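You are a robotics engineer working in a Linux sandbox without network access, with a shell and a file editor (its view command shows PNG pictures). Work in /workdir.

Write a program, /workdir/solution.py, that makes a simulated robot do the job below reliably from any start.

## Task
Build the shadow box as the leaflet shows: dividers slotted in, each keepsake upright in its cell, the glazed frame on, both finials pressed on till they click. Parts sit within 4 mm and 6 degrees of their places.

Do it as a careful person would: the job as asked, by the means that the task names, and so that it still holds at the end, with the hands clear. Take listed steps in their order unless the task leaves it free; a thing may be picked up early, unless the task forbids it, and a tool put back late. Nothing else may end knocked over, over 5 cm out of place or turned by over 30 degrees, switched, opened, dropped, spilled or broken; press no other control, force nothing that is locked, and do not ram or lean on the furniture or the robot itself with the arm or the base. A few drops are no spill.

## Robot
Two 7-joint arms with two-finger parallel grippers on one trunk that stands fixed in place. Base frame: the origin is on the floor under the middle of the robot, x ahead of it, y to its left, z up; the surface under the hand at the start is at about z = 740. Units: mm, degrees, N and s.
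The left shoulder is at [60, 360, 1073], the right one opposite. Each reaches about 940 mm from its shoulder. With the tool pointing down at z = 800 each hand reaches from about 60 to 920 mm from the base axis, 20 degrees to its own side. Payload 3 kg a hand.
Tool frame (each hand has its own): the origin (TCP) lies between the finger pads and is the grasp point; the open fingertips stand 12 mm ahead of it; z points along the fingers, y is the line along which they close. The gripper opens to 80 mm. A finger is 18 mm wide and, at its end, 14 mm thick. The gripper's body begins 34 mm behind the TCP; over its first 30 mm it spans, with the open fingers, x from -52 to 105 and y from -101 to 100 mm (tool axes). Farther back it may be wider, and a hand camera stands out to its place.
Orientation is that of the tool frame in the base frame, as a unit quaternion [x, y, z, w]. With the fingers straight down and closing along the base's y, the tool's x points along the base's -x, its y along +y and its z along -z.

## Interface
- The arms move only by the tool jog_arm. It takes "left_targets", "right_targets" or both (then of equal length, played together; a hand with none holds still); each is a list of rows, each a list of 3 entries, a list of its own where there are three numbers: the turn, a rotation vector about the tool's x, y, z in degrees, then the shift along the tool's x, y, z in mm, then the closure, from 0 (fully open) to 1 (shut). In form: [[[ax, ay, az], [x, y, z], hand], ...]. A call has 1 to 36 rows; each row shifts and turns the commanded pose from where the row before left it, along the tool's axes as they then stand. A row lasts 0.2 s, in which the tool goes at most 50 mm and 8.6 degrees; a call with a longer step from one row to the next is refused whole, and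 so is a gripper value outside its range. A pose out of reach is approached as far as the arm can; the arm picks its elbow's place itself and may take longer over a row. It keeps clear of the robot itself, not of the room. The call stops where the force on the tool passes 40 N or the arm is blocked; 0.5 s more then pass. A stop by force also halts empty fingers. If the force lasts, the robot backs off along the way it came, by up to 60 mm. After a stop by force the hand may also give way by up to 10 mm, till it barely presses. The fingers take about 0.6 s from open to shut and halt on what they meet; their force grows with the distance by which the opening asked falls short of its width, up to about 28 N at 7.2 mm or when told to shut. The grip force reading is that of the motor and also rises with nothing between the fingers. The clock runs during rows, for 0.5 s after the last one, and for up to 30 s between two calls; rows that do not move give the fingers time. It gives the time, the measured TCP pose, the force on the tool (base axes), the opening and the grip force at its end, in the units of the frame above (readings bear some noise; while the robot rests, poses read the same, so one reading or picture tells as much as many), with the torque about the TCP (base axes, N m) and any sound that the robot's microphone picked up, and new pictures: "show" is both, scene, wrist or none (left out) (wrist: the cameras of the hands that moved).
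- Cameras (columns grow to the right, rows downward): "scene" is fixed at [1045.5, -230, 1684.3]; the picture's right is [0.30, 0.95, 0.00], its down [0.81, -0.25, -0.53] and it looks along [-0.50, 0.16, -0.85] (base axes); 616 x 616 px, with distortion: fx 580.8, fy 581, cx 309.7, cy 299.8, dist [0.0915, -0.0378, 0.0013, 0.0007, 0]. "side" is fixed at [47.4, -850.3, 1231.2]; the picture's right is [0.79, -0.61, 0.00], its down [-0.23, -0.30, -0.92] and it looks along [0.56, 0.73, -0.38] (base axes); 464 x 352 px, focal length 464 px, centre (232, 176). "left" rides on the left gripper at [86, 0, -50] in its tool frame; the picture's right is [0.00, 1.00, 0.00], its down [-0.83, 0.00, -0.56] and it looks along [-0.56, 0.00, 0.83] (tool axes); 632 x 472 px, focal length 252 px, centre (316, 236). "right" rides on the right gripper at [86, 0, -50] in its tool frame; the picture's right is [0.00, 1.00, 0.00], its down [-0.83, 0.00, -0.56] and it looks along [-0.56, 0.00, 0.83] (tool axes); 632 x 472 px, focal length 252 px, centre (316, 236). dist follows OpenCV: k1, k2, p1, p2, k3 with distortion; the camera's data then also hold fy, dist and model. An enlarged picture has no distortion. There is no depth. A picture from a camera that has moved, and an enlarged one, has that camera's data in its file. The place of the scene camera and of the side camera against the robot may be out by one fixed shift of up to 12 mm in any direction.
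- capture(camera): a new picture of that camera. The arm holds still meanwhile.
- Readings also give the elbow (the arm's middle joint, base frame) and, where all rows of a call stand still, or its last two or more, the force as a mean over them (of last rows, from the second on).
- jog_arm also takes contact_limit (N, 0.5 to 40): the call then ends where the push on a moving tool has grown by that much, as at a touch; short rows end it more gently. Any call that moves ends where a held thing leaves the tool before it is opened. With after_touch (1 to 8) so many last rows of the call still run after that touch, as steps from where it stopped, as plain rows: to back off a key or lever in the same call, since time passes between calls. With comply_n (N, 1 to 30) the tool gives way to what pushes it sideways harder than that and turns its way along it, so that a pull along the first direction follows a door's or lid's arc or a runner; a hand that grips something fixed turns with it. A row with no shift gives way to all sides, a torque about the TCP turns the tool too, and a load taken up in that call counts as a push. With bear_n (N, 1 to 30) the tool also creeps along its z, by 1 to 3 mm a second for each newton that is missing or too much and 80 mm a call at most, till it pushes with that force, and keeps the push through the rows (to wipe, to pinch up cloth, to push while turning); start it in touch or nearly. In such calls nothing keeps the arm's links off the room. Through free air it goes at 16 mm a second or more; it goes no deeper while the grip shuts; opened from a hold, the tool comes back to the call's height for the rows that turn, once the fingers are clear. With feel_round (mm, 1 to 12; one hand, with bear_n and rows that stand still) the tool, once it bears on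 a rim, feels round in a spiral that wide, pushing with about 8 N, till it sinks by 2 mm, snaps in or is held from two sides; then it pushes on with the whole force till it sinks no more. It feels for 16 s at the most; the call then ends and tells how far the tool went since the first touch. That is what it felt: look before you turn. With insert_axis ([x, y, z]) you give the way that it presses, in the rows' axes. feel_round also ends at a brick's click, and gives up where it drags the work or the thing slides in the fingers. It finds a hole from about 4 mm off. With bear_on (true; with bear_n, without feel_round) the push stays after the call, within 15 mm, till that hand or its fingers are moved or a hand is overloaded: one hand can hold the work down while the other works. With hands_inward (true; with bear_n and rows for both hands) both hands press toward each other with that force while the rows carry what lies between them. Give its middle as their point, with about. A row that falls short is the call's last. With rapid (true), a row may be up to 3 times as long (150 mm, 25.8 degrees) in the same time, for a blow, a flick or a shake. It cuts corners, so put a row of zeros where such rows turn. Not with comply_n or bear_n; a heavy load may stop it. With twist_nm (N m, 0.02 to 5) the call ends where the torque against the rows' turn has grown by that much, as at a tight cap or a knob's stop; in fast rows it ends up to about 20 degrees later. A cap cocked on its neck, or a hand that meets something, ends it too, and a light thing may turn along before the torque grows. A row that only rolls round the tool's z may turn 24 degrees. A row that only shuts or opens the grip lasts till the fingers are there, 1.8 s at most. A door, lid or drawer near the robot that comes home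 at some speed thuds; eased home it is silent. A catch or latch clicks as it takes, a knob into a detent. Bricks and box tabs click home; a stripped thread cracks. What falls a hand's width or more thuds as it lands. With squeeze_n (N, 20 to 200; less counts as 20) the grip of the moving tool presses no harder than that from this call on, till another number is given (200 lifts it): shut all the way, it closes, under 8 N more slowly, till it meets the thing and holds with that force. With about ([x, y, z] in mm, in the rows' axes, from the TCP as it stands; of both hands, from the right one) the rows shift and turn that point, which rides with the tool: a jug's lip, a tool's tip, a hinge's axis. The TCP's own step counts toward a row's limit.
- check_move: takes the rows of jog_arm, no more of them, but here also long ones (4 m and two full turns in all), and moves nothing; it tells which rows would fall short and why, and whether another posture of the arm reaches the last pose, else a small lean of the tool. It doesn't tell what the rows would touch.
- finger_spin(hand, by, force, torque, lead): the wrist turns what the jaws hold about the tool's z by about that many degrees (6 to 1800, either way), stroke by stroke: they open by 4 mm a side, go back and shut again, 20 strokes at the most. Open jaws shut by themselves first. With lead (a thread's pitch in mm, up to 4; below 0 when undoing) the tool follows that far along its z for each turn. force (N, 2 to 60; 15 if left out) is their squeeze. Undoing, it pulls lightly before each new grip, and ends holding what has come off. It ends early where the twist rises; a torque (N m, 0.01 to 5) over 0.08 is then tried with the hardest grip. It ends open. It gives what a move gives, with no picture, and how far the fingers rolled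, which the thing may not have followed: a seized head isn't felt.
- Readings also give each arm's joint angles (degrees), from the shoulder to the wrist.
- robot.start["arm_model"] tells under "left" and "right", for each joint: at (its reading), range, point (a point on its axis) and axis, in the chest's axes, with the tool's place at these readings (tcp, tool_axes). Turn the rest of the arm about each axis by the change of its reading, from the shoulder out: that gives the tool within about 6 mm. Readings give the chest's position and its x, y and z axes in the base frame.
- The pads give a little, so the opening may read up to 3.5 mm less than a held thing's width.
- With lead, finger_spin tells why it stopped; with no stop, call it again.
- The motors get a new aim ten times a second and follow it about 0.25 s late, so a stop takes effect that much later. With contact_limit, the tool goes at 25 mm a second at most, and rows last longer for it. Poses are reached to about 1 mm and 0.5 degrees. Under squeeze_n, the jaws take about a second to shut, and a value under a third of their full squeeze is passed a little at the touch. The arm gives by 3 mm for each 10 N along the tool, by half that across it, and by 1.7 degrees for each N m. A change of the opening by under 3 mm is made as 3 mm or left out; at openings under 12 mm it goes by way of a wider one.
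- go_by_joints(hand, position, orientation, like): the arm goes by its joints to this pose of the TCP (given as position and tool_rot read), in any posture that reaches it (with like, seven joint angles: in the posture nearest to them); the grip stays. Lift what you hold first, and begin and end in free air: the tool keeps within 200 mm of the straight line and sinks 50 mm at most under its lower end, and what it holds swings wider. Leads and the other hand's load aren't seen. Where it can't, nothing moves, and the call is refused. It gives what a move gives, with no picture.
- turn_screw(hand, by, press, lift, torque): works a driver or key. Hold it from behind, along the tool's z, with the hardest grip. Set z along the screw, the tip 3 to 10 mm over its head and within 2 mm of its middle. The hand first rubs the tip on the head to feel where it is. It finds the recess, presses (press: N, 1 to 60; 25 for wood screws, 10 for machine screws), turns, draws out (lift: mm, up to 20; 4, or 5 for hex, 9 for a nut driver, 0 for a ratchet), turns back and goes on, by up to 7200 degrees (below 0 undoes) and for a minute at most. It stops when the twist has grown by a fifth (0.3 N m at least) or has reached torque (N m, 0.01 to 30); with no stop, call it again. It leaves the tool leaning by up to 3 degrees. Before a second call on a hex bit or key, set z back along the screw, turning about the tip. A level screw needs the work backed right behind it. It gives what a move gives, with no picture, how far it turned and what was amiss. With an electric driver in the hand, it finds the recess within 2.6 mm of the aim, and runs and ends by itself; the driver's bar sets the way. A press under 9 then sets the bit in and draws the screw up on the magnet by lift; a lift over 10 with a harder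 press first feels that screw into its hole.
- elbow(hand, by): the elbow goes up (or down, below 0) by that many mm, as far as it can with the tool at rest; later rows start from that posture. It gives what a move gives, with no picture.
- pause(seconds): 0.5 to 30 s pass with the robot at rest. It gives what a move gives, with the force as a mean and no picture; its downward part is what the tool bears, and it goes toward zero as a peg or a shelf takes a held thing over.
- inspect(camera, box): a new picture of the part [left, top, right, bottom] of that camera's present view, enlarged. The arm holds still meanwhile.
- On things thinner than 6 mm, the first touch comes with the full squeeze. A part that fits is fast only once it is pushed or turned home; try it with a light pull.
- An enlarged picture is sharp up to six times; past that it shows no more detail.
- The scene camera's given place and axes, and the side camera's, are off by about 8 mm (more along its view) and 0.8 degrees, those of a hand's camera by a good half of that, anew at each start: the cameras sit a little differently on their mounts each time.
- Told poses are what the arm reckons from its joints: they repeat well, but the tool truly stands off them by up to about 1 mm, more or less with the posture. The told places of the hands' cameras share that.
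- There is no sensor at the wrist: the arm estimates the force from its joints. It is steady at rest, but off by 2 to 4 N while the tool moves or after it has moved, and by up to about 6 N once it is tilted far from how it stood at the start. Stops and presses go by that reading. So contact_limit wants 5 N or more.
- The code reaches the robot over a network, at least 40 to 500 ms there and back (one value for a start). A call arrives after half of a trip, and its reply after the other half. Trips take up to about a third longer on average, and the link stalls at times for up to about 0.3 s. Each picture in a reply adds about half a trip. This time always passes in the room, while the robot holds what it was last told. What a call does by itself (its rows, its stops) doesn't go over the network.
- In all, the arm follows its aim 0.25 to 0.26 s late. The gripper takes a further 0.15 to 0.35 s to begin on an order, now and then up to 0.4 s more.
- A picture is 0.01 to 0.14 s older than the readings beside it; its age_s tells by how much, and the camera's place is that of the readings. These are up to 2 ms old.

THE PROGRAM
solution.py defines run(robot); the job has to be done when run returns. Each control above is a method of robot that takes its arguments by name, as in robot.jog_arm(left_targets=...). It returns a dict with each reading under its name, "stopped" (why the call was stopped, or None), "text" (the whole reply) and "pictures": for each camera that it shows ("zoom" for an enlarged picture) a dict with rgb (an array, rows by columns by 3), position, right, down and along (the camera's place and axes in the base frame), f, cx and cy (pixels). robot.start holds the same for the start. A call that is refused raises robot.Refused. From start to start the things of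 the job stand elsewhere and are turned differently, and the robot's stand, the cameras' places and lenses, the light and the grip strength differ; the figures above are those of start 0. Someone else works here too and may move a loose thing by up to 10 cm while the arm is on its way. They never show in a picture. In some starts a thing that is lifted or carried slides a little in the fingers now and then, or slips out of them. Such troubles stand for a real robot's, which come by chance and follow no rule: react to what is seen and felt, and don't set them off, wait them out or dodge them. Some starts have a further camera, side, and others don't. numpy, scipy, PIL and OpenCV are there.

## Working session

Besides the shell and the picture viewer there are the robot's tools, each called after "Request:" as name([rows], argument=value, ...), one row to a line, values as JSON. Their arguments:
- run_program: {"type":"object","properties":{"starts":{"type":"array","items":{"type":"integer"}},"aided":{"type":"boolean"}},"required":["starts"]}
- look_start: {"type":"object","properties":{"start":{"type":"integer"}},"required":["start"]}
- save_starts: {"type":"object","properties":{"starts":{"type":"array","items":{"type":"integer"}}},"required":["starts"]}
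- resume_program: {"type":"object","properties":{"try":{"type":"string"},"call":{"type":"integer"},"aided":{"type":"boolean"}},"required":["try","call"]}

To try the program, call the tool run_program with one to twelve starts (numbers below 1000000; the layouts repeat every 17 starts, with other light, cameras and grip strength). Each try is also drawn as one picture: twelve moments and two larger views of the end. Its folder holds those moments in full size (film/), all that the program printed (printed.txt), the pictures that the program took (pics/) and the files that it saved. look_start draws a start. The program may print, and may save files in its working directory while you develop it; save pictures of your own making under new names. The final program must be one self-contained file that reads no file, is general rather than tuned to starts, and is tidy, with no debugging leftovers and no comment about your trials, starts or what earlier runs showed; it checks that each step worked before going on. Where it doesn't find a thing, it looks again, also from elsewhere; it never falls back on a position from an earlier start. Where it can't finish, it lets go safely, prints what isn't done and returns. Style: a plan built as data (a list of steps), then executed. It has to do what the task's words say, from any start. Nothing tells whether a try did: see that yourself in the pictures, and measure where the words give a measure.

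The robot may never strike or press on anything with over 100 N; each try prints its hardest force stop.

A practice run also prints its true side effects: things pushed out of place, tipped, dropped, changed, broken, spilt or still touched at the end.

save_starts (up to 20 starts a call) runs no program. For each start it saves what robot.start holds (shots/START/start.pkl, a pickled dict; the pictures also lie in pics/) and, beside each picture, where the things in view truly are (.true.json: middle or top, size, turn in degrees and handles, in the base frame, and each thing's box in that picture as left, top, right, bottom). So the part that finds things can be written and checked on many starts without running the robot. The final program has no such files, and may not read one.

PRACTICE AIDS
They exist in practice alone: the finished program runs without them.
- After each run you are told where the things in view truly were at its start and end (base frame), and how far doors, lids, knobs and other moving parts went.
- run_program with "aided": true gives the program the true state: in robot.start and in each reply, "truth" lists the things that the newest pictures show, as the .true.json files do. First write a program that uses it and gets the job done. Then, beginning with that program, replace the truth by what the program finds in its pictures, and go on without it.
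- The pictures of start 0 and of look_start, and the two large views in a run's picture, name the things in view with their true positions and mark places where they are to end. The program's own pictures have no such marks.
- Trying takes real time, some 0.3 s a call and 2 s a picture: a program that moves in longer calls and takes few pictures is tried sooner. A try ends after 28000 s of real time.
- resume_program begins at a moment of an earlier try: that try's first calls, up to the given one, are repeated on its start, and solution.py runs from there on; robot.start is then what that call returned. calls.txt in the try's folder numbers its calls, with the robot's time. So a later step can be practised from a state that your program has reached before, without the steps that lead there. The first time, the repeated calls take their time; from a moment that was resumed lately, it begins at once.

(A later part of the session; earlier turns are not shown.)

```bash
cd /workdir; cat src/p6* src/p7*
```

```text
# ---------------------------------------------------------------- the arms

SHOULDER = np.array([60.0, 360.0, 0.0])     # the left one, from the chest
OPEN = 80.0


class Setback(Exception):
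    """A step went wrong in a way that another attempt may mend."""


@dataclass
class Load:
    """What a hand holds: the thing, its pose in the tool's axes, and the tool and opening when taken."""

    thing: object
    pose: Pose
    origin: Pose
    opening: float


class Arm:
    """One arm: where it is aimed, what it reads, what it holds and how its camera sits."""

    def __init__(self, robot, name):
        self.robot, self.name = robot, name
        self.side = 1 if name == 'left' else -1
        self.shoulder = robot.start['chest position'] + SHOULDER * (1, self.side, 1)
        self.mount, self.white_balance = Pose(), np.ones(3, np.float32)
        self.load, self.clicks = None, 0
        self.read(robot.start)
        self.aim, self.width = self.measured, OPEN
        self.first_view = View(robot.start['pictures'][name], self)
        self.lens = self.measured.inverse @ self.first_view.told

    def read(self, reply):
        *axis, cosine = reply[f'{self.name}_tool_rot']
        angle = 2 * math.degrees(math.atan2(np.linalg.norm(axis), cosine))
        self.measured = Pose(reply[f'{self.name}_position'], turn(unit(axis) * angle))
        self.opening = reply[f'{self.name}_gripper_width']
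        self.elbow = np.array(reply[f'{self.name}_elbow'])
        self.clicks += any(sound in str(reply.get('heard')) for sound in ('snap', 'click'))
        return reply

    def holds(self):
        return self.load is not None and self.opening > max(self.load.opening - 3, self.load.opening / 2)

    def load_hulls(self):
        """The convex parts of what it holds, in the base frame."""
        if not self.load:
            return []
        kind = self.load.thing.kind
        return [(self.measured @ self.load.pose)(part) for part in kind.solids or [kind.points]]

    def attitude(self, pose):
        """The swing of the fingers from straight down, and the hand's yaw within its wrist's range."""
        tip = swing(-Z, pose.R[:, 2])
        yaw = Pose(R=turn(-tip) @ pose.R @ pointing_down()).yaw
        return np.array([*tip, wrapped(yaw, -80 * self.side)])

    def reaches(self, pose):
        """Whether the pose lies well within the arm's reach."""
        fingers = pose.R[:, 2]
        flange = pose.p - 207 * fingers - self.shoulder
        wrist = flange - 88 * unit(flange - fingers * (flange @ fingers))
        return 228 < np.linalg.norm(wrist) < 708 and abs(self.attitude(pose)[3] + 80 * self.side) < 150

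    def raise_elbow(self):
        """An elbow that has swung out sideways is brought back up, away from walls."""
        if (self.elbow - self.shoulder)[1] * self.side > 45:
            self.read(self.robot.elbow(hand=self.name, by=150))

    def rows(self, way, pace=45.0, spin=8.0):
        """Rows that lead from the present aim through these poses."""
        rows, last = [], self.aim
        for goal in way:
            start, first, change = last, self.attitude(last), self.attitude(goal) - self.attitude(last)
            count = math.ceil(max(np.linalg.norm(goal.p - start.p) / pace, np.linalg.norm(change) / spin, 0.01))
            for share in np.arange(1, count + 1) / count:
                *tip, yaw = first + change * share
                pose = Pose(start.p + (goal.p - start.p) * share, turn(tip) @ pointing_down(yaw))
                step, last = last.inverse @ pose, pose
                rows.append([np.degrees(cv2.Rodrigues(step.R)[0].ravel()).tolist(), step.p.tolist(),
                             1 - float(self.width) / OPEN])
        return rows

    def can_follow(self, way):
        reply = self.robot.check_move(**{f'{self.name}_targets': self.rows(way, 400, 45)})
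        return f'{self.name} hand would fall short' not in reply

    def move(self, *way, pace=45.0, spin=8.0, rest=0, **options):
        """Go through these poses and stay for `rest` rows; gives the reply. A stop ends the move."""
        rows = self.rows([*way, *way[-1:] * rest], pace, spin)
        for first in range(0, len(rows), 36):
            reply = self.read(self.robot.jog_arm(**{f'{self.name}_targets': rows[first:first + 36]}, **options))
            if reply['stopped']:
                break
        self.aim = self.measured if reply['stopped'] or options.keys() & {'bear_n', 'comply_n'} else way[-1]
        return reply

    def grip(self, width):
        self.width = width
        self.move(self.aim, rest=2)

    def look(self, points=None):
        """A view from the hand's camera, enlarged to these points if any are given."""
        if points is None:
            return View(self.robot.capture(camera=self.name)['pictures'][self.name], self)
        whole = self.first_view.size
        pixels = np.clip(self.first_view.project(points, self.measured @ self.lens @ self.mount), 0, whole)
        size = whole * np.clip((np.ptp(pixels, axis=0) / whole).max(), 1 / 6, 1)
        low = np.clip((pixels.min(0) + pixels.max(0) - size) / 2, 0, whole - size)
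        box = [int(edge) for edge in (*low, *(low + size))]
        return View(self.robot.inspect(camera=self.name, box=box)['pictures']['zoom'], self)


# ---------------------------------------------------------------- what stands where


@dataclass(eq=False)
class Thing:
    kind: object
    pose: Pose = None       # None while its whereabouts are unknown
    place: Pose = None      # in the case's axes, once it is built in
    seen_by: Arm = None
    clicked: bool = False

    @property
    def middle(self):
        return self.pose(self.kind.middle)


BODY = np.array([((-26, -101, -110), (26, 101, -36)), ((-52, -45, -110), (0, 45, -43)),
                 ((0, -45, -110), (98, 45, -50)), ((-55, -55, -260), (55, 55, -110))], float)


def hand_outline(opening):
    """The corners of the fingertips, palm, camera and wrist, in tool axes."""
    tips = corners(9 * SIDES, np.outer(SIDES, (opening / 2, opening / 2 + 13.6)).ravel(), (FINGERTIP,))
    return np.vstack([tips, *(corners(*box.T) for box in BODY)])


def hand_distance(opening, points):
    """The least distance of the hand from these points in tool axes; below zero if one lies in it."""
    x, y, z = np.abs(points[:, 0]), np.abs(points[:, 1]) - opening / 2, points[:, 2]
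    thickness = 13.6 + 0.62 * np.clip(-3.5 - z, 0, 40)
    fingers = np.stack([x - 9, np.maximum(-y, y - thickness), z - FINGERTIP], 1)
    beyond = np.vstack([fingers[None], np.maximum(BODY[:, None, 0] - points, points - BODY[:, None, 1])])
    outside = np.sqrt((np.maximum(beyond, 0) ** 2).sum(2))
    return np.where(outside > 0, outside, beyond.max(2)).min(initial=50.0)


class Scene:
    """The mat and the things on and round it, as far as they have been seen."""

    def __init__(self):
        self.mat = None
        self.case, self.rack = Thing(CASE), Thing(RACK)
        self.parts = [Thing(step.kind) for step in PLAN]
        self.frame = next(part for part in self.parts if part.kind is FRAME)

    @property
    def landmark(self):
        """What tells where the case is: the frame, once that is on."""
        return self.frame if self.frame.place else self.case

    def known(self, but=None):
        return [t for t in (self.case, self.rack, *self.parts) if t.pose is not None and t is not but]

    def obstacles(self, but=None):
        return np.vstack([np.zeros((0, 3)), *(thing.pose(thing.kind.points) for thing in self.known(but))])

    def hiding(self, thing, eye):
        """The walls and bars that stand between the eye and the thing."""
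        hulls = []
        for other in self.known(thing):
            middle, seen_from = other.pose.inverse([thing.middle, eye])
            for solid in other.kind.solids:
                nearest = np.clip(middle, solid.min(0), solid.max(0))
                if (seen_from - nearest) @ (nearest - middle) > 0:
                    hulls.append(other.pose(solid))
        return hulls

    def update(self, thing, pose):
        """Note a thing's pose; the landmark takes the case and all that is built into it along."""
        thing.pose = pose
        if thing is self.landmark:
            self.case.pose = pose @ (thing.place or Pose()).inverse
            for part in self.parts:
                if part.place:
                    part.pose = self.case.pose @ part.place

    def ground(self, points):
        on_mat = (np.abs(self.mat.inverse(points)[..., :2]) < MAT.half + 1).all(-1)
        return np.where(on_mat, MAT_Z, TABLE_Z)

    def rest_height(self, kind, pose):
        """The height at which a box of this kind rests, if nothing is amiss, where this pose is."""
        if self.case.pose and (np.abs(self.case.pose.inverse(pose.p)[:2]) < CASE.half).all():
            return MAT_Z + next((step.z for step in PLAN if step.kind is kind), 0)
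        return RACK_Z if kind.grips is DIVIDER_GRIPS else MAT_Z

    def could_rest(self, thing, pose):
        """Whether a round thing can lie so: not within a wall or bar, and on the ground unless on a box."""
        points, on_a_box = pose(thing.kind.points), False
        for other in self.known(thing):
            if isinstance(other.kind, Box):
                middle = other.pose.inverse(pose(thing.kind.middle))
                on_a_box |= (np.abs(middle[:2]) < other.kind.half + thing.kind.radius).all()
                if other.kind.inside and any((np.abs(middle - solid.mean(0)) < np.ptp(solid, axis=0) / 2 + 2).all()
                                             for solid in other.kind.solids):
                    return False
        return -5 < (points[:, 2] - self.ground(points)).min() < (60 if on_a_box else 5)

    def astride(self, kind, pose):
        """The pose of a round thing that stands here with its foot over the mat's edge; else None."""
        spot = self.mat.inverse(pose.p)
        beyond = np.abs(spot[:2]) - MAT.half
        if not 0.5 < beyond.max() < kind.foot - 1:
            return None
        outward = self.mat.R[:, beyond.argmax()] * np.sign(spot[beyond.argmax()])
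        sine = MAT.height / (1.08 * beyond.max() + kind.foot)
        axis = outward * sine + Z * math.sqrt(1 - sine ** 2)
        return kind.lying(pose.at_height(TABLE_Z + kind.foot * sine).p + axis * kind.height / 2, axis)

    def room(self, tool, opening, obstacles):
        """How far the hand stays from the obstacles, the table, the leaflet and the table's ends."""
        outline = tool(hand_outline(opening))
        left, near, up = self.mat.inverse(outline).T
        leaflet = np.where(np.abs(left) < 250, MAT.half[1] + 8 + 0.55 * up + near, np.inf)
        least = min((outline[:, 2] - self.ground(outline)).min(), leaflet.min(), 580 - np.abs(left).max())
        if least < 0:
            return least
        points = tool.inverse(obstacles)
        close = (np.abs(points) < (17, 70, 20)).all(1) | (points[:, 2] < -20)
        return min(least, hand_distance(opening, points[close]))

    def free_spots(self, thing, near):
        """A few roomy spots on the mat, the nearer to a point the better."""
        grid = corners(range(-380, 381, 20), range(-90, 131, 20), (MAT.height,))
        spots = self.mat(grid)
        gaps = np.array([np.linalg.norm(self.obstacles(thing)[:, :2] - spot[:2], axis=1).min() for spot in spots])
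        for other in self.known(thing):
            if other.kind.solids:
                gaps[(np.abs(other.pose.inverse(spots)[:, :2]) < other.kind.half).all(1)] = 0
        merit = np.where(gaps > 32, np.minimum(gaps, 70) - 0.2 * np.linalg.norm(spots - near, axis=1), -np.inf)
        chosen = []
        while len(chosen) < 4 and np.isfinite(merit.max()):
            chosen.append(spots[merit.argmax()])
            merit[np.linalg.norm(spots - chosen[-1], axis=1) < 60] = -np.inf
        return chosen


# ---------------------------------------------------------------- choosing grips


@dataclass
class Transfer:
    """A way to take a thing and set it down elsewhere."""

    cost: float
    arm: Arm
    grip: Grip
    opening: float      # on the way to the thing
    approach: Pose      # of the tool, with the fingertips just clear of the thing
    pick: Pose          # of the tool
    put: Pose           # of the tool
    drop: float         # how far the thing falls because the fingers can't follow it down


class Planner:
    """Weighs the grips of one thing against the arms' reach and the room for the hand."""

    RELEASE = 4.0   # by how much the fingers open to let go

    def __init__(self, scene, thing):
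        self.scene, self.thing, self.obstacles = scene, thing, scene.obstacles(thing)

    @staticmethod
    def strain(arm, tool):
        """The cost of an awkward pose; infinite if it is out of reach or deep in the other arm's half."""
        if tool.R[2, 2] > -0.5 or tool.p[1] * arm.side < -260 or not arm.reaches(tool):
            return np.inf
        *tip, yaw = arm.attitude(tool)
        return np.linalg.norm(tip) / 12 + abs(yaw) / 50 + max(0, -tool.p[1] * arm.side) / 50

    def approach(self, pick):
        back = -pick.R[:, 2]
        over = ((self.thing.pose(self.thing.kind.points) - pick.p) @ back).max() + FINGERTIP + 8
        return pick.shifted(back * over)

    def picks(self, arm, grip):
        kind = self.thing.kind
        if hand_distance(grip.width + 4, grip.pose.inverse(kind.points)) < 0:
            return
        for symmetry in kind.turns:
            tool = self.thing.pose @ symmetry @ grip.pose
            strain = self.strain(arm, tool)
            for spare in (15, 10, 5) if strain < np.inf else ():
                room = self.scene.room(tool, grip.width + spare, self.obstacles)
                if room > 0.5:
                    yield strain + 2 * max(0, 4 - room) + (15 - spare), tool, grip.width + spare
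                    break

    def puts(self, arm, grip, goals, drops):
        for cost, goal in goals:
            tool = goal @ grip.pose
            strain = self.strain(arm, tool)
            for drop in drops if strain < np.inf else ():
                room = self.scene.room(tool.shifted(Z * (drop - 1)), grip.width + self.RELEASE, self.obstacles)
                if room > -0.5 and all(self.scene.room(tool.shifted(Z * (drop + up)), grip.width, self.obstacles) > 1
                                       for up in (0, 8, 16)):
                    yield cost + strain + 2 * drop + 2 * max(0, 2 - room), tool.shifted(Z * drop), drop
                    break

    def best(self, arms, grips, goals, drops=(0,)):
        """The cheapest transfer to one of the goals, given as (cost, pose), that an arm can follow."""
        found = []
        for grip, arm in itertools.product(grips, arms):
            if len(found) > 20 and grip.cost > min(transfer.cost for transfer in found):
                break
            picks = sorted(self.picks(arm, grip), key=lambda pick: pick[0])[:3]
            puts = sorted(self.puts(arm, grip, goals, drops), key=lambda put: put[0])[:3] if picks else []
            for (first, pick, opening), (second, put, drop) in itertools.product(picks, puts):
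                roll = abs(arm.attitude(put)[3] - arm.attitude(pick)[3])
                cost = grip.cost + first + second + roll / 100 + 2 * (arm is not self.thing.seen_by)
                found.append(Transfer(cost, arm, grip, opening, self.approach(pick), pick, put, drop))
        found.sort(key=lambda transfer: transfer.cost)
        return found
```

```bash
cd /workdir; cat src/p8*
```

```text
# ---------------------------------------------------------------- moving about and looking


def stance(ahead, aside, up, lean, yaw=0):
    """Where the tool stands to look at something, relative to that."""
    return Pose.level(0, 0, 0, yaw) @ Pose((ahead, aside, up), pointing_down(0, lean))


OVERVIEW = [stance(70, 0, 200, -15)]
WIDE_STANCES = [stance(70, aside, 200, -15) for aside in (-70, 70)]
ROUND_STANCES = [stance(0, 75, 100, 0), stance(35, 0, 120, -15), stance(0, -75, 100, 0)]
BOX_STANCES = [stance(35, 75, 165, -15), stance(35, -75, 165, -15)]
CALIBRATION = [(-28, 0, 195, 0, -45), (25, 0, 190, -15, 0), (-70, 0, 175, 18, 0), (-8, 0, 182, 0, 60),
               (-15, 0, 200, 0, 125)]


class Surveyor:
    """Moves the hands over the table and keeps the scene up to date from what they see."""

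    def __init__(self, robot):
        self.arms = [Arm(robot, 'left'), Arm(robot, 'right')]
        self.scene, self.active = Scene(), None

    # ------------------------------------------------------------ travel

    def aloft(self, arm, pose):
        """The pose raised, if need be, till the hand and what it holds clear all that stands."""
        outline = [pose(hand_outline(arm.width))]
        held = arm.load and arm.load.thing
        if held:
            outline.append((pose @ arm.load.pose)(held.kind.points))
        highest = self.scene.obstacles(held)[:, 2].max(initial=MAT_Z + 53)
        return pose.shifted(Z * max(0, highest + 9 - np.vstack(outline)[:, 2].min()))

    def way(self, arm, goal, start=None):
        start = start or arm.aim
        return [self.aloft(arm, start), self.aloft(arm, goal), goal]

    def go(self, arm, *way, **options):
        """A move that is to meet nothing."""
        reply = arm.move(*way, **options)
        if reply['stopped']:
            raise Setback(reply['stopped'])

    def cross(self, arm, goal, **options):
        """Go to the goal over all that stands; a long way outward is broken to mind the elbow."""
        start, end, _ = self.way(arm, goal)
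        outward = (end.p - start.p)[1] * arm.side
        if outward > 200 and end.p[1] * arm.side > 200:
            self.go(arm, start, end.shifted((start.p - end.p) * 90 / outward), **options)
        arm.raise_elbow()
        self.go(arm, *self.way(arm, goal), **options)

    def park(self, arm):
        rest = Pose((430, 400 * arm.side, 1000), pointing_down())
        if np.linalg.norm(arm.aim.p - rest.p) > 20:
            self.cross(arm, rest)

    def make_way_for(self, arm):
        self.active = arm
        for other in self.arms:
            if other is not arm:
                self.park(other)

    def travel(self, arm, goal, **options):
        self.make_way_for(arm)
        self.cross(arm, goal, rest=3, **options)
        if np.linalg.norm(arm.measured.p - goal.p) > 6:
            arm.aim = arm.measured
            raise Setback(f'the {arm.name} hand fell short')

    # ------------------------------------------------------------ looking

    def vantages(self, arm, target, stances, yaw=0):
        """The stances round the target that the arm can take, tipped toward or from it as need be."""
        axis = unit(np.cross(Z, target - arm.shoulder))
        obstacles = self.scene.obstacles()
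        poses = []
        for one in stances:
            tipped = (Pose(target, turn(axis * tip) @ turn(Z * yaw)) @ one for tip in (0, -8, 8, -16, 16, -24, 24))
            poses += itertools.islice((pose for pose in tipped if arm.reaches(pose) and
                                       self.scene.room(pose, OPEN, obstacles) > 15), 1)
        return poses

    def views(self, arm, poses, points=None):
        views = []
        for pose in poses:
            arm.width = OPEN
            self.travel(arm, pose)
            views.append(arm.look(points))
        return views

    def views_of(self, target, stances, yaws=(0,), points=None, arms=None):
        """Views of the target from as many of the stances as one hand can take."""
        arms = sorted(arms or self.arms, key=lambda arm: -arm.side * target[1] - 220 * (arm is self.active))
        choices = [(arm, self.vantages(arm, target, stances, yaw)) for arm in arms for yaw in yaws]
        for arm, poses in sorted(choices, key=lambda choice: -len(choice[1])):
            self.make_way_for(arm)
            if poses and arm.can_follow([self.aloft(arm, arm.aim), *poses]):
                return self.views(arm, poses, points)
        return []

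    def sweep(self, shift=0):
        """Views of the whole mat and its surroundings."""
        spots = [(side * (across + shift), along + shift) for side in SIDES
                 for across, along in ((380, 110), (380, -70), (120, -70), (120, 110))]
        return [view for spot in spots for view in self.views_of(self.scene.mat((*spot, 8)), OVERVIEW)]

    def chart(self, views, masked):
        """A map of the mat and the table beside it, blind to the masked things."""
        extent = self.scene.mat(corners((-570, 570), (-180, 270), (0,)))
        hulls = []
        for thing in masked:
            points = thing.kind.hull if thing.kind.solids else thing.kind.points
            hulls.append(thing.pose(points + 4 * np.sign(points - thing.kind.middle)))
        return Map(views, extent.min(0), extent.max(0), 2, hulls)

    # ------------------------------------------------------------ first bearings

    def get_bearings(self):
        for shift in (0, 70, -50):
            try:
                views = self.find_mat(shift)
                self.find_case(views)
                self.scene.mat = fit_edges(MAT, self.scene.mat, views, 14)[0]
                self.find_parts(self.sweep() + views)
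                return
            except Setback as setback:
                reason = setback
        raise reason

    def find_mat(self, shift):
        """Find the mat, and take its grey for each camera's white balance."""
        views = []
        for arm in self.arms:
            poses = [Pose((460 + shift, y * arm.side, 1020), pointing_down(0, -15)) for y in (340, 110)]
            views += self.views(arm, poses)
        score, mat = Map(views, (200, -650), (950, 650), 5).seek_box(MAT, TABLE_Z, range(84, 97, 3))[0]
        if score < 0.3:
            raise Setback('the mat was not found')
        points = mat(corners(range(-400, 401, 8), range(-150, 151, 8), (MAT.height,)))
        for arm in self.arms:
            colours = np.vstack([view.sample(view.raw * view.clear_of()[..., None], view.project(points))
                                 for view in views if view.arm is arm])
            arm.white_balance = 1 / np.nanmedian(colours / (colours.mean(1, keepdims=True) + 1e-3), 0)
        self.scene.mat = mat
        return views

    def find_case(self, views):
        """Find the case, calibrate both cameras on it, and tell by its ring which way it faces."""
        case = self.chart(views, []).seek_box(CASE, MAT_Z)[0][1]
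        close_views = []
        for arm in reversed(self.arms):
            stances = [stance(*numbers, -arm.side * yaw) for *numbers, yaw in CALIBRATION]
            own = self.views(arm, self.vantages(arm, case(CASE.middle), stances), case(CASE.hull * 1.25))
            guesses = [case @ Pose.level(0, 0, 0, yaw) for yaw in (0, 90)]
            case, quality, arm.mount = best_fit(calibrate(arm, guess, own) for guess in guesses)
            if quality < 0.65 or len(own) < 4:
                arm.mount = Pose()
                raise Setback(f'the {arm.name} camera did not make out the case')
            close_views += own
        ends = [case @ symmetry for symmetry in CASE.turns]
        gold = []
        for end in ends:
            ring = end(RING + CIRCLE[:13] * 8.5)
            gold.append(max(np.nan_to_num(view.sample(GOLD.match(view.colours(250)), view.project(ring))).mean()
                            for view in close_views))
        if abs(gold[0] - gold[1]) < 0.15:
            raise Setback('the ring of the case was not found')
        self.scene.case.pose = ends[np.argmax(gold)].at_height(MAT_Z)

    def find_parts(self, views):
        scene = self.scene
        for kinds in ([FRAME], [LONG_DIVIDER, SHORT_DIVIDER]):
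            chart = self.chart(views, scene.known())
            for part in scene.parts:
                if part.kind in kinds:
                    self.assign(part, chart)
        dividers = [part.pose for part in scene.known() if part.kind.grips is DIVIDER_GRIPS]
        if dividers:
            scene.rack.pose = Pose(np.mean([pose.p for pose in dividers], 0), dividers[0].R).at_height(MAT_Z)
        chart = self.chart(views, scene.known())
        for part in scene.parts:
            if isinstance(part.kind, Round):
                self.assign(part, chart)

    def assign(self, thing, chart, avoid=()):
        """Put the thing at the likeliest place on the map that is not spoken for."""
        kind = thing.kind
        if isinstance(kind, Round):
            candidates = chart.seek_round(kind, self.scene.ground(chart.at(0)))
        else:
            base = thing.pose.p[2] if thing.place else RACK_Z if kind.grips is DIVIDER_GRIPS else MAT_Z
            candidates = chart.seek_box(kind, base)
        taken = [other.middle for other in self.scene.known(thing) if other.kind in (kind, WATCH, REEL, NEST)]
        for score, pose in candidates:
            if score > 0.12 and all(np.linalg.norm((pose.p - spot)[:2]) > 16 for spot in (*taken, *avoid)):
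                if thing is self.scene.landmark:
                    pose = Pose.level(*pose.p, wrapped(pose.yaw, thing.pose.yaw, 180))
                thing.pose = pose
                return True
        return False

    # ------------------------------------------------------------ one thing

    def examine(self, thing):
        """Fix the thing's pose from close by; if it is not where it was, look ever farther round."""
        scene, last, empty = self.scene, thing.pose, []
        if last and self.look_closely(thing, 0):
            return
        for search, yaw in enumerate((40, 0, 80, 40)):
            if last and search == 0:
                views = self.views_of(last(thing.kind.middle), WIDE_STANCES)
            else:
                views = self.sweep(20 * (search - 2))
            masked = [other for other in scene.known(thing)
                      if thing is not scene.landmark and (search % 2 == 0 or other is not scene.case)]
            for _ in range(3 if search else 2):
                if views and self.assign(thing, self.chart(views, masked), empty):
                    if self.look_closely(thing, yaw):
                        return
                    empty.append(thing.middle)
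            thing.pose = last
            if search == 0:
                empty.clear()
        raise Setback(f'the {thing.kind.name} was not found')

    def look_closely(self, thing, yaw, arms=None):
        kind = thing.kind
        if isinstance(kind, Round):
            views = self.views_of(thing.middle, ROUND_STANCES, (yaw, -yaw), thing.middle + SPHERE * 38)
        else:
            yaws = (yaw, yaw + 45, yaw - 45)
            if kind.grips is DIVIDER_GRIPS:
                yaws = sorted((wrapped(thing.pose.yaw + flip) for flip in (0, 180)), key=abs)
            surroundings = thing.pose(kind.hull + 15 * np.sign(kind.hull - kind.middle))
            views = self.views_of(thing.middle, BOX_STANCES, yaws, surroundings, arms)
        if len(views) < 2:
            return False
        pose = self.fit_round(thing, views) if isinstance(kind, Round) else self.fit_box(thing, views)
        if pose is None:
            return False
        thing.seen_by = views[0].arm
        self.scene.update(thing, pose)
        return True

    def patches(self, thing, views, reach):
        return [Patch(view, thing.kind, thing.pose, reach, self.scene.hiding(thing, view.camera.p))
                for view in views]

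    def fit_round(self, thing, views):
        kind = thing.kind
        patches = self.patches(thing, views, 12)
        pose = fit_round(patches, thing.pose, 12)
        if np.median([patch.likeness(pose) for patch in patches]) < 1.2 or not self.scene.could_rest(thing, pose):
            return None
        middle = pose(kind.middle)
        ground = self.scene.ground(middle + CIRCLE * kind.radius)
        if pose.tilt < 45 and (tipped := self.scene.astride(kind, pose)):
            tipped = climb(patches, tipped, (1, 1, 0, 0, 0))
            tipped = climb(patches, self.scene.astride(kind, tipped) or tipped, (0.5, 0.5, 0, 0, 0))
            if sum(patch.evidence(tipped) - 0.92 * patch.evidence(pose) for patch in patches) > 0:
                return tipped
        if pose.tilt < 9 or (kind is FINIAL and pose.tilt < 55 and np.ptp(ground) == 0):
            pose = climb(patches, kind.lying(middle, Z), (0.5, 0.5, 0.5, 0, 0))
        return kind.lying(pose(kind.middle), pose.R[:, 2])

    def fit_box(self, thing, views):
        """A box is taken to lie level at its usual height unless the views clearly tell otherwise."""
        kind, start = thing.kind, thing.pose
        level = Pose.level(*start.p[:2], self.scene.rest_height(kind, start), start.yaw)
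        pose, quality = best_fit(fit_edges(kind, level, views, reach) for reach in (9, 36))
        if thing is not self.scene.landmark:
            leeway = (20, 20, 5, 2 if kind is FRAME else 0.01, 4, 10)
            free, free_quality = best_fit(fit_edges(kind, guess, views, 14, leeway) for guess in (start, pose))
            difference = np.abs(free(kind.hull) - pose(kind.hull))[:, 2].max()
            if difference > (2.5 if kind is FRAME else 8) and free_quality > quality:
                pose, quality = free, free_quality
        return pose if quality > 0.4 else None
```

```bash
cd /workdir; cat src/p9*; cat dev/mk.py dev/lg.sh dev/log.py; ls runs | tail -30
```

```text
# ---------------------------------------------------------------- building

ATTEMPTS = 12   # moves and checks that one step may take
TOUCH = 7       # N at which a hand that feels its way stops
CATCHES = {LONG_DIVIDER: (28,), SHORT_DIVIDER: (28, 11.5)}      # heights over its seat at which it enters slots


class Builder(Surveyor):
    """Carries out the steps. Each action moves the work on by one stage and tells if it is done."""

    def carry_out(self, step):
        scene = self.scene
        goal = (scene.case.pose @ step.place).p
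        free = [part for part in scene.parts if part.kind is step.kind and not part.place]
        thing = min(free, key=lambda part: np.linalg.norm(part.middle - goal) if part.pose else np.inf)
        reason = 'it did not come to rest in its place'
        for attempt in range(ATTEMPTS):
            try:
                if attempt and not self.covered():
                    self.examine(scene.landmark)
                self.examine(thing)
                if getattr(self, step.action)(thing, step.place):
                    thing.pose, thing.place = scene.case.pose @ step.place, step.place
                    return
            except Setback as setback:
                reason = str(setback)
                self.let_go()
        raise Setback(reason)

    def covered(self):
        """Whether the case lies under a frame that is not yet known to be seated."""
        case, frame = self.scene.case, self.scene.frame
        return frame.pose and not frame.place and np.linalg.norm(frame.pose.p - case.pose.p) < 80

    # ------------------------------------------------------------ the leaflet's actions

    def slot_in(self, divider, place):
        """Being longer than the hollow, a divider stands on the floor only if it is in its slots."""
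        aside, above = self.misplacement(divider, place)
        if aside < 6 and above < 2.5:
            return True
        self.transfer(divider, place)
        return False

    def stand_in(self, keepsake, place):
        aside, above = self.misplacement(keepsake, place)
        standing = above < 3 and keepsake.pose.tilt < 12
        if standing and aside < 2.5:
            return True
        if standing and aside < 18:
            self.slide(keepsake, (self.scene.case.pose @ place).p)
        else:
            self.transfer(keepsake, place)
        return False

    def lay_on(self, frame, place):
        """Only with both pegs through its holes does the frame lie flat on the rim."""
        aside, above = self.misplacement(frame, place)
        if aside > 10 or above > 2.5:
            self.transfer(frame, place)
            return False
        goal = self.scene.case.pose @ place
        frame.place = place
        self.scene.update(frame, Pose.level(*frame.pose.p[:2], goal.p[2], wrapped(frame.pose.yaw, goal.yaw, 180)))
        return True

    def press_on(self, finial, place):
        aside, above = self.misplacement(finial, place)
        if aside > 6 or above > 4:
            self.transfer(finial, place)
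            return False
        if not finial.clicked:
            arm = self.touch_top(finial, (self.scene.case.pose @ place).p)
            clicks = arm.clicks
            for force in (20, 30):
                if arm.clicks == clicks:
                    arm.move(arm.aim, rest=10, bear_n=force)
            self.back_off(arm)
            finial.clicked = arm.clicks > clicks
        return finial.clicked

    def misplacement(self, thing, place):
        """By how much the thing is beside and above its place."""
        goal, kind = self.scene.case.pose @ place, thing.kind
        points = kind.hull if kind.solids else kind.middle[None]
        offsets = min(((thing.pose @ symmetry)(points) - goal(points) for symmetry in kind.turns),
                      key=np.linalg.norm)
        return np.linalg.norm(offsets[:, :2], axis=1).max(), np.abs(offsets[:, 2]).max()

    # ------------------------------------------------------------ from one place to another

    def choose(self, transfers):
        """The first of these transfers whose whole way the arm can follow."""
        for transfer in transfers[:30]:
            arm = transfer.arm
            self.make_way_for(arm)
            there = self.way(arm, transfer.approach)
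            if arm.can_follow([*there, transfer.pick, *self.way(arm, transfer.put, transfer.pick)]):
                return transfer
        return None

    def transfer(self, thing, place):
        """Bring the thing to its place, or else to a spot from where that can be done."""
        kind, planner, case = thing.kind, Planner(self.scene, thing), self.scene.case
        goal = case.pose @ place
        if thing.pose.tilt > 45:
            return self.set_aside(thing, planner, kind.turning_grips, range(0, 111, 10), thing.middle)
        drops = np.arange(0, 28, 2) if isinstance(kind, Round) else (0,)
        transfer = self.choose(planner.best(self.arms, kind.grips, [(0, goal @ t) for t in kind.turns], drops))
        if not transfer:
            return self.set_aside(thing, planner, kind.grips, (0,), (goal.p[0] - 150, goal.p[1] / 2, MAT_Z))
        arm = transfer.arm
        in_case = case.pose.inverse @ transfer.put @ transfer.grip.pose.inverse
        if not self.covered():
            # The same hand, turned the same way, shares its errors between looking and placing.
            self.look_closely(self.scene.landmark, arm.attitude(transfer.put)[3], [arm])
        self.pick_up(thing, transfer)
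        self.carry(arm, case.pose @ in_case)
        if kind is not FRAME:
            self.check_case(arm)
        clicks = arm.clicks
        self.set_down(arm, case.pose @ in_case, transfer.drop)
        thing.clicked = arm.clicks > clicks

    def set_aside(self, thing, planner, grips, tilts, near):
        """Set the thing on a free spot of the mat, as nearly upright as can be."""
        kind, goals = thing.kind, []
        for rank, spot in enumerate(self.scene.free_spots(thing, near)):
            for tilt in {side * tilt for tilt in tilts for side in SIDES}:
                for symmetry in kind.turns[::2]:
                    pose = symmetry @ Pose(R=turn(Y * tilt))
                    resting = spot - Z * pose(kind.points)[:, 2].min() - pose(kind.middle) * (1, 1, 0)
                    goals.append((2 * rank + abs(tilt), pose.shifted(resting)))
        transfer = self.choose(planner.best(self.arms, grips, goals))
        if not transfer:
            raise Setback(f'no hand can get at the {kind.name}')
        goal = transfer.put @ transfer.grip.pose.inverse
        self.pick_up(thing, transfer)
        self.carry(transfer.arm, goal)
        self.set_down(transfer.arm, goal, 0)

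    # ------------------------------------------------------------ taking

    def align(self, arm, goal):
        """Go to the goal, and again till the arm also reads that it is there."""
        for _ in range(4):
            error = arm.measured.inverse @ goal
            if np.linalg.norm(error(SPHERE * 50) - SPHERE * 50, axis=1).max() < 0.6:
                break
            if arm.aim is goal:
                arm.aim = arm.measured
            self.go(arm, goal, rest=3)
        arm.aim = goal

    @staticmethod
    def feel(arm, goal):
        """Go gently to the goal or till a touch; gives how far off the goal still is."""
        arm.move(goal, pace=3, contact_limit=TOUCH)
        return np.linalg.norm(arm.measured.p - goal.p)

    @staticmethod
    def back_off(arm):
        arm.move(arm.aim.shifted(Z * 35), pace=10, rest=2)
        arm.aim = arm.measured

    def pick_up(self, thing, transfer):
        arm, pick, name = transfer.arm, transfer.pick, thing.kind.name
        arm.width = transfer.opening
        self.travel(arm, transfer.approach)
        self.align(arm, arm.aim)
        self.check_unmoved(thing, arm)
        if self.feel(arm, pick) > 3.5:
            raise Setback(f'the fingers met something on their way to the {name}')
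        arm.grip(0)
        if abs(arm.opening - transfer.grip.width) > min(3.5, transfer.grip.width / 2):
            arm.grip(transfer.opening)
            raise Setback(f'the fingers missed the {name}')
        short = pick.inverse(arm.measured.p) * (1, 0, 1)
        arm.load = Load(thing, (transfer.grip.pose @ Pose(short)).inverse, arm.measured, arm.opening)
        self.go(arm, arm.aim.shifted(Z * 20), pace=8)

    def check_unmoved(self, thing, arm):
        kind = thing.kind
        if isinstance(kind, Round):
            patch, = self.patches(thing, [arm.look(thing.middle + SPHERE * 34)], 6)
            pose = climb([patch], thing.pose, (2, 2, 0, 0, 0))
            patch.learn(pose, 1.5)
            there = patch.likeness(pose) > 0.8
        else:
            pose, quality = fit_edges(kind, thing.pose, [arm.look()], 5, (2, 2, 0.01, 0.01, 0.01, 1))
            there = quality > 0.2
        if not there or np.linalg.norm(pose.p - thing.pose.p) > 4:
            raise Setback(f'the {kind.name} has been moved')

    # ------------------------------------------------------------ setting down

    def carry(self, arm, goal):
        """Bring the held thing high over this pose."""
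        self.travel(arm, self.aloft(arm, goal @ arm.load.pose.inverse), pace=30, spin=6)
        self.check_hold(arm)

    @staticmethod
    def check_hold(arm):
        if not arm.holds():
            raise Setback(f'the {arm.load.thing.kind.name} slipped')

    def check_case(self, arm):
        landmark = self.scene.landmark
        pose, quality = fit_edges(landmark.kind, landmark.pose, [arm.look()], 5, (2, 2, 1, 0.01, 0.01, 0.7))
        if quality < 0.2 or np.linalg.norm(pose.p - landmark.pose.p) > 4:
            raise Setback('the case has been moved')

    def set_down(self, arm, goal, drop):
        """Lower the held thing to this pose and let go."""
        thing = arm.load.thing
        seated = self.lower(arm, goal @ arm.load.pose.inverse, drop)
        self.check_hold(arm)
        if not seated:
            raise Setback(f'the {thing.kind.name} would not go down')
        self.release(arm, arm.opening + Planner.RELEASE)
        thing.pose = thing.pose.shifted(-Z * drop)

    def lower(self, arm, put, drop=0):
        """Lower the loaded hand to this pose, feeling for the way where it is stopped; tells if it got there."""
        kind = arm.load.thing.kind
        slack = 12 if isinstance(kind, Round) and kind is not FINIAL else 5
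        arm.move(self.aloft(arm, put))
        self.align(arm, put.shifted(Z * {FRAME: 22, FINIAL: 11}.get(kind, 31 - drop)))
        for height in CATCHES.get(kind, ()):
            self.sway_past(arm, put.shifted(Z * height), 1.6)
        for sway in (1.6, 2.8):
            if self.feel(arm, put.shifted(-Z)) < slack:
                return True
            self.sway_past(arm, put.at_height(arm.measured.p[2]), sway)
        return self.feel(arm, put.shifted(-Z)) < slack

    @staticmethod
    def sway_past(arm, pose, sway):
        """Sink slowly past this pose, swaying every way, so that edges find their slots and holes their pegs."""
        strokes = [pose.shifted(turn(Z * 150 * count) @ X * sway + Z * up)
                   for count, up in enumerate(np.linspace(2.5, -2.5, 31))]
        arm.move(pose.shifted(Z * 2.5), *strokes, pose.shifted(-Z * 2.5), pace=sway, contact_limit=12)

    def release(self, arm, opening):
        load, arm.load = arm.load, None
        load.thing.pose = arm.measured @ load.pose
        arm.grip(opening)
        self.back_off(arm)

    def let_go(self):
        """Put back what a hand still holds, and lift the hands clear."""
        for arm in self.arms:
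            if arm.holds():
                arm.move(*self.way(arm, arm.load.origin)[:2], pace=30)
                self.lower(arm, arm.load.origin)
                self.release(arm, arm.opening + 8)
            elif arm.load:
                lost = arm.measured @ arm.load.pose
                arm.load.thing.pose, arm.load = Pose.level(*lost.p[:2], MAT_Z, lost.yaw), None
            arm.move(self.aloft(arm, arm.aim))

    # ------------------------------------------------------------ with shut fingers

    def touch_top(self, thing, foot):
        """Put shut fingers on top of a round thing whose foot is there; gives the arm."""
        thing.pose = Pose(foot)
        planner = Planner(self.scene, thing)
        grips = [Round.grip(thing.kind.height + 0.3 * abs(lean) + 1, 0, lean, 0, abs(lean)) for lean in (0, 12, -12)]
        transfer = self.choose(planner.best(self.arms, grips, [(0, thing.pose @ t) for t in thing.kind.turns]))
        if not transfer:
            raise Setback(f'no hand can get at the {thing.kind.name}')
        arm = transfer.arm
        arm.width = 0
        self.travel(arm, transfer.put.shifted(Z * 6))
        self.align(arm, arm.aim)
        if not arm.move(arm.aim.shifted(-Z * 14), pace=1.5, contact_limit=5)['stopped']:
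            raise Setback(f'the {thing.kind.name} was not felt')
        return arm

    def slide(self, thing, goal):
        """Slide a keepsake along the floor of its cell with a finger on its top."""
        arm = self.touch_top(thing, thing.pose.p)
        arm.move(arm.aim.shifted((goal - thing.pose.p) * (1, 1, 0) - Z * 0.5), pace=1, rest=2)
        thing.pose = Pose(goal)
        self.back_off(arm)


def run(robot):
    builder, done = Builder(robot), 0
    try:
        builder.get_bearings()
        for step in PLAN:
            builder.carry_out(step)
            done += 1
    except (Setback, robot.Refused) as trouble:
        print(f'Stopped: {trouble}. Not done:', '; '.join(map(str, PLAN[done:])))
    builder.let_go()
    for arm in builder.arms:
        builder.park(arm)
"""mk.py [final] | [run first last]: assemble solution.py"""
import sys, glob, pickle
s = ''.join(open(n).read() for n in sorted(glob.glob('/workdir/src/p*.py')))
if sys.argv[1:] != ['final']:
    d = open('/workdir/dev/log.py').read()
    if len(sys.argv) > 2:
        first = int(sys.argv[2]); n, st = pickle.load(open(f'/workdir/runs/{sys.argv[1]}/log.pkl', 'rb'))['states'][first]
        d = d.replace('#RESUME#', f'RESUME = {pickle.dumps((first, n, st))!r}; LAST = {sys.argv[3] if len(sys.argv) > 3 else 99}'); print('resume at call', n)
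    s += d
open('/workdir/solution.py', 'w').write(s); compile(s, 'solution.py', 'exec')
#!/bin/bash
# lg.sh run from to [width]
awk -F'[][]' -v a=$2 -v b=$3 '$2>=a && $2<=b' /workdir/runs/$1/log.txt | sed "s/{'contact_limit': 7}/CL/; s/true tilt/tt/; s/stopped in row [0-9]* ([a-z]* hand)//; s/TOUCH.*\"/TOUCH/" | tr -s ' ' | cut -c1-${4:-190}


# ================================================================ DEV ONLY
import pickle, time, traceback, functools
np.set_printoptions(suppress=True, precision=1, linewidth=200)
_J = []; _F = None; _T = {}; _N = [0, 0.0]; _V = []; _SUM = []
def _log(*a): print(f'[{_N[0]}]', *a, file=_F, flush=True)
def _P(p): return 'None' if p is None else f'{p.p} yaw {p.yaw:.1f} tilt {p.tilt:.1f}'
class _Robot:
    def __init__(s, r): s._r = r; s.start = r.start; s.Refused = r.Refused; s._note(r.start)
    def _note(s, r):
        if r.get('truth'):
            _T['now'] = r['truth']
    def __getattr__(s, n):
        def f(**k):
            r = getattr(s._r, n)(**k); _N[0] += 1; s._note(r)
            extra = [l.replace('the force on the tool changed by as much as was asked; the commanded pose now lies on the ', 'TOUCH ')[:300] for l in r['text'].split('\n') if not l.startswith(('left_', 'right_', 'chest', 'time_s', 'stops so')) and 'joints allow' not in l and l.strip()]
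            if n in ('jog_arm', 'elbow'): _J.append((_N[0], n, *[(r[h + '_position'], r[h + '_tool_rot'], r[h + '_elbow'], r[h + '_joint angles']) for h in ('left', 'right')]))
            if n == 'elbow': _log('      elbow', k, _J[-2][2 + (k['hand'] == 'right')][2], r[k['hand'] + '_elbow'], extra)
            if any('leant' in e for e in extra) and 'LEANT' not in _SUM: _SUM.append('LEANT')
            if n == 'jog_arm':
                h = 'left' if 'left_targets' in k else 'right'; o = {a: b for a, b in k.items() if 'targets' not in a}
                if extra or o: _log('      jog', h, o, r[h + '_position'], 'F', r[h + '_ft_force'], 'w', r[h + '_gripper_width'], extra)
            elif n == 'check_move' and any('short' in x for x in r): _log('      check', r['text'][:160].replace('\n', ' '))
            return r
        return f
_KEY = {'ink bottle': 'bottle', 'watch face': 'watch', 'cotton reel': 'reel', 'china knob': 'knob', 'glazed frame': 'frame', 'long divider': 'teal', 'short divider': 'yellow'}
def _truth(kind, pose):
    ts = [t for t in _T.get('now', []) if _KEY.get(kind.name, kind.name) in t['name']]
    if not ts or pose is None: return ''
    m = pose(kind.middle if kind is not CASE else (0, 9.5, 26.5)); t = min(ts, key=lambda t: np.linalg.norm(m - t['centre']))
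    return f"ERR {m - t['centre']} true tilt {t['tilt']} yaw {t['yaw']}"
def _wrap(owner, name, after=None, before=None):
    old = owner[name] if isinstance(owner, dict) else getattr(owner, name)
    def new(*a, **k):
        if before: before(*a, **k)
        r = old(*a, **k)
        if after: after(r, *a, **k)
        return r
    if isinstance(owner, dict): owner[name] = new
    else: setattr(owner, name, new)
def _vinit(r, v, picture, arm):
    p = dict(picture); p['png'] = cv2.imencode('.png', p.pop('rgb'))[1]; v.n = _N[0]
    v.rec = dict(pic=p, n=_N[0], hand=arm.name, tool=(v.tool.p, v.tool.R), opening=v.opening, load=v.load, truth=_T.get('now')); _V.append(v.rec)
_wrap(View, '__init__', _vinit)
_wrap(Setback, '__init__', lambda r, s, *a: (_log('  SETBACK', *a), _SUM.append(f'{_N[0]}:' + str(a[0]).replace('the ', '')[:40])))
_wrap(globals(), 'calibrate', lambda r, arm, *a: _log('  calibrate', arm.name, _P(r[0]), f'q {r[1]:.2f}', r[2].p))
_FITS = []
def _fe(r, kind, pose, views, reach, *a):
    _log('    edges', kind.name, [v.n for v in views], 'shift', r[0].p - pose.p, f'{r[0].yaw - pose.yaw:.2f} tilt {r[0].tilt:.1f} q {r[1]:.2f}', _truth(kind, r[0]))
    _FITS.append(dict(kind=kind.name, start=(pose.p, pose.R), end=(r[0].p, r[0].R), views=[v.n for v in views], reach=reach))
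_wrap(globals(), 'fit_edges', _fe)
def _fr(r, patches, pose, reach):
    kind = patches[0].kind
    _log('    round', kind.name, [p.view.n for p in patches], 'shift', r(kind.middle) - pose(kind.middle), f'tilt {r.tilt:.0f} like', np.array([p.likeness(r) for p in patches]), _truth(kind, r))
    _FITS.append(dict(kind=kind.name, start=(pose.p, pose.R), end=(r.p, r.R), views=[p.view.n for p in patches], reach=reach, known=[(t.kind.name, t.pose.p, t.pose.R) for t in _T['b'].scene.known()]))
_wrap(globals(), 'fit_round', _fr)
_wrap(Surveyor, '__init__', lambda r, s, *a: _T.__setitem__('b', s))
_wrap(Surveyor, 'assign', lambda r, s, t, *a: _log('  assign', t.kind.name, r, _P(t.pose)))
_wrap(Builder, 'slide', before=lambda s, t, g: (_log('  SLIDE', t.kind.name, g - t.pose.p), _SUM.append(f'{_N[0]}:slide')))
_wrap(Builder, 'set_aside', before=lambda s, t, *a: (_log('  ASIDE', t.kind.name), _SUM.append(f'{_N[0]}:aside {t.kind.name}')))
_wrap(Surveyor, 'examine', lambda r, s, t, *a, **k: _log('  examined', t.kind.name, _P(t.pose), _truth(t.kind, t.pose)))
_wrap(Builder, 'misplacement', lambda r, s, t, p: _log('  misplacement', np.array(r)))
def _state(s):
    return dict(arms={a.name: (a.mount.p, a.mount.R, a.white_balance) for a in s.arms}, mat=s.scene.mat and (s.scene.mat.p, s.scene.mat.R),
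                things=[[q and (q.p, q.R) for q in (t.pose, t.place)] for t in (s.scene.case, s.scene.rack, *s.scene.parts)])
_STATES = {}
def _step(s, step): _log('STEP', PLAN.index(step), step); _STATES[PLAN.index(step)] = (_N[0], _state(s))
_wrap(Builder, 'carry_out', before=_step)
_wrap(Builder, 'pick_up', lambda r, s, t, tr: _log('  picked', f'w {tr.arm.opening}', 'short', tr.arm.load.pose.inverse.p - tr.grip.pose.p),
      lambda s, t, tr: _log('  transfer', tr.arm.name, f'cost {tr.cost:.1f} open {tr.opening} drop {tr.drop}', 'grip', tr.grip.pose.p, 'pick', tr.pick.p, tr.arm.attitude(tr.pick), 'put', tr.put.p, tr.arm.attitude(tr.put)))
_wrap(Builder, 'align', lambda r, s, arm, g: _log('    align', arm.measured.p - g.p, (arm.attitude(arm.measured) - arm.attitude(g)).round(2).tolist(), 'aim', arm.aim.p - g.p))
def _final(rb):
    b = _T['b']; T = rb.capture(camera='scene')['truth']; c = [t for t in T if 'case' in t['name']]
    if not c or not b.scene.case.pose: return _SUM.insert(0, 'NO CASE SEEN')
    c = c[0]; C = Pose.level(*c['centre'][:2], 748, wrapped(c['yaw'], b.scene.case.pose.yaw, 180)) @ Pose((0, -9.5, 0)); out = []
    for st in PLAN:
        g = (C @ st.place)(st.kind.middle); ts = [t for t in T if _KEY.get(st.kind.name, st.kind.name) in t['name']]
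        if not ts: out.append(st.kind.name[:6] + '?'); continue
        t = min(ts, key=lambda t: np.linalg.norm(g - t['centre'])); e = t['centre'] - g
        _log('FINAL', st.kind.name, e, t['tilt'])
        if 2.5 < np.linalg.norm(e) < 60 or (t['tilt'] > 3 and np.linalg.norm(e) < 60): out.append(f"{st.kind.name[:6]}{e}t{t['tilt']}")
    _SUM.insert(0, 'FINAL ' + ' '.join(out))
_run = run
_print = print
def print(*a, **k): _print(*([str(a[0])[:90], str(a[1])[:30]] if a and str(a[0]).startswith('Stopped') else a), **k)
RESUME = None
#RESUME#
def run(robot):
    global _F, PLAN
    _F = open('log.txt', 'w'); t0 = time.time(); _T['now'] = None; _T.pop('now')
    if RESUME:
        first, n, st = pickle.loads(RESUME); _N[0] = n
        def bearings(s):
            for a in s.arms: a.mount = Pose(*st['arms'][a.name][:2]); a.white_balance = st['arms'][a.name][2]
            s.scene.mat = Pose(*st['mat'])
            for t, (p, q) in zip((s.scene.case, s.scene.rack, *s.scene.parts), st['things']): t.pose, t.place = p and Pose(*p), q and Pose(*q)
        Surveyor.get_bearings = bearings; old = Builder.carry_out
        Builder.carry_out = lambda s, step: old(s, step) if first <= PLAN.index(step) <= LAST else None
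    try:
        rb = _Robot(robot)
        if RESUME: rb.start = dict(robot.pause(seconds=0.5), pictures={h: robot.capture(camera=h)['pictures'][h] for h in ('left', 'right')})
        _run(rb)
        if 'now' in _T: _final(rb)
    except Exception: _log(traceback.format_exc()); print(traceback.format_exc()[-600:])
    finally:
        pickle.dump(dict(views=_V, joints=_J, fits=_FITS, states=_STATES, end=_state(_T['b'])), open('log.pkl', 'wb'))
        print(f'{time.time() - t0:.0f}s cpu {time.process_time():.0f}s n {_N[0]}', '; '.join(_SUM)[:330])
019_start117
019_start118
020_start119
020_start120
020_start121
020_start123
020_start124
020_start125
020_start126
020_start127
020_start128
020_start129
020_start131
020_start132
021_start132
022_start132
023_start132
024_start129
025_start136
025_start137
025_start138
025_start139
025_start140
025_start141
025_start142
025_start143
025_start144
025_start147
025_start149
025_start150
```

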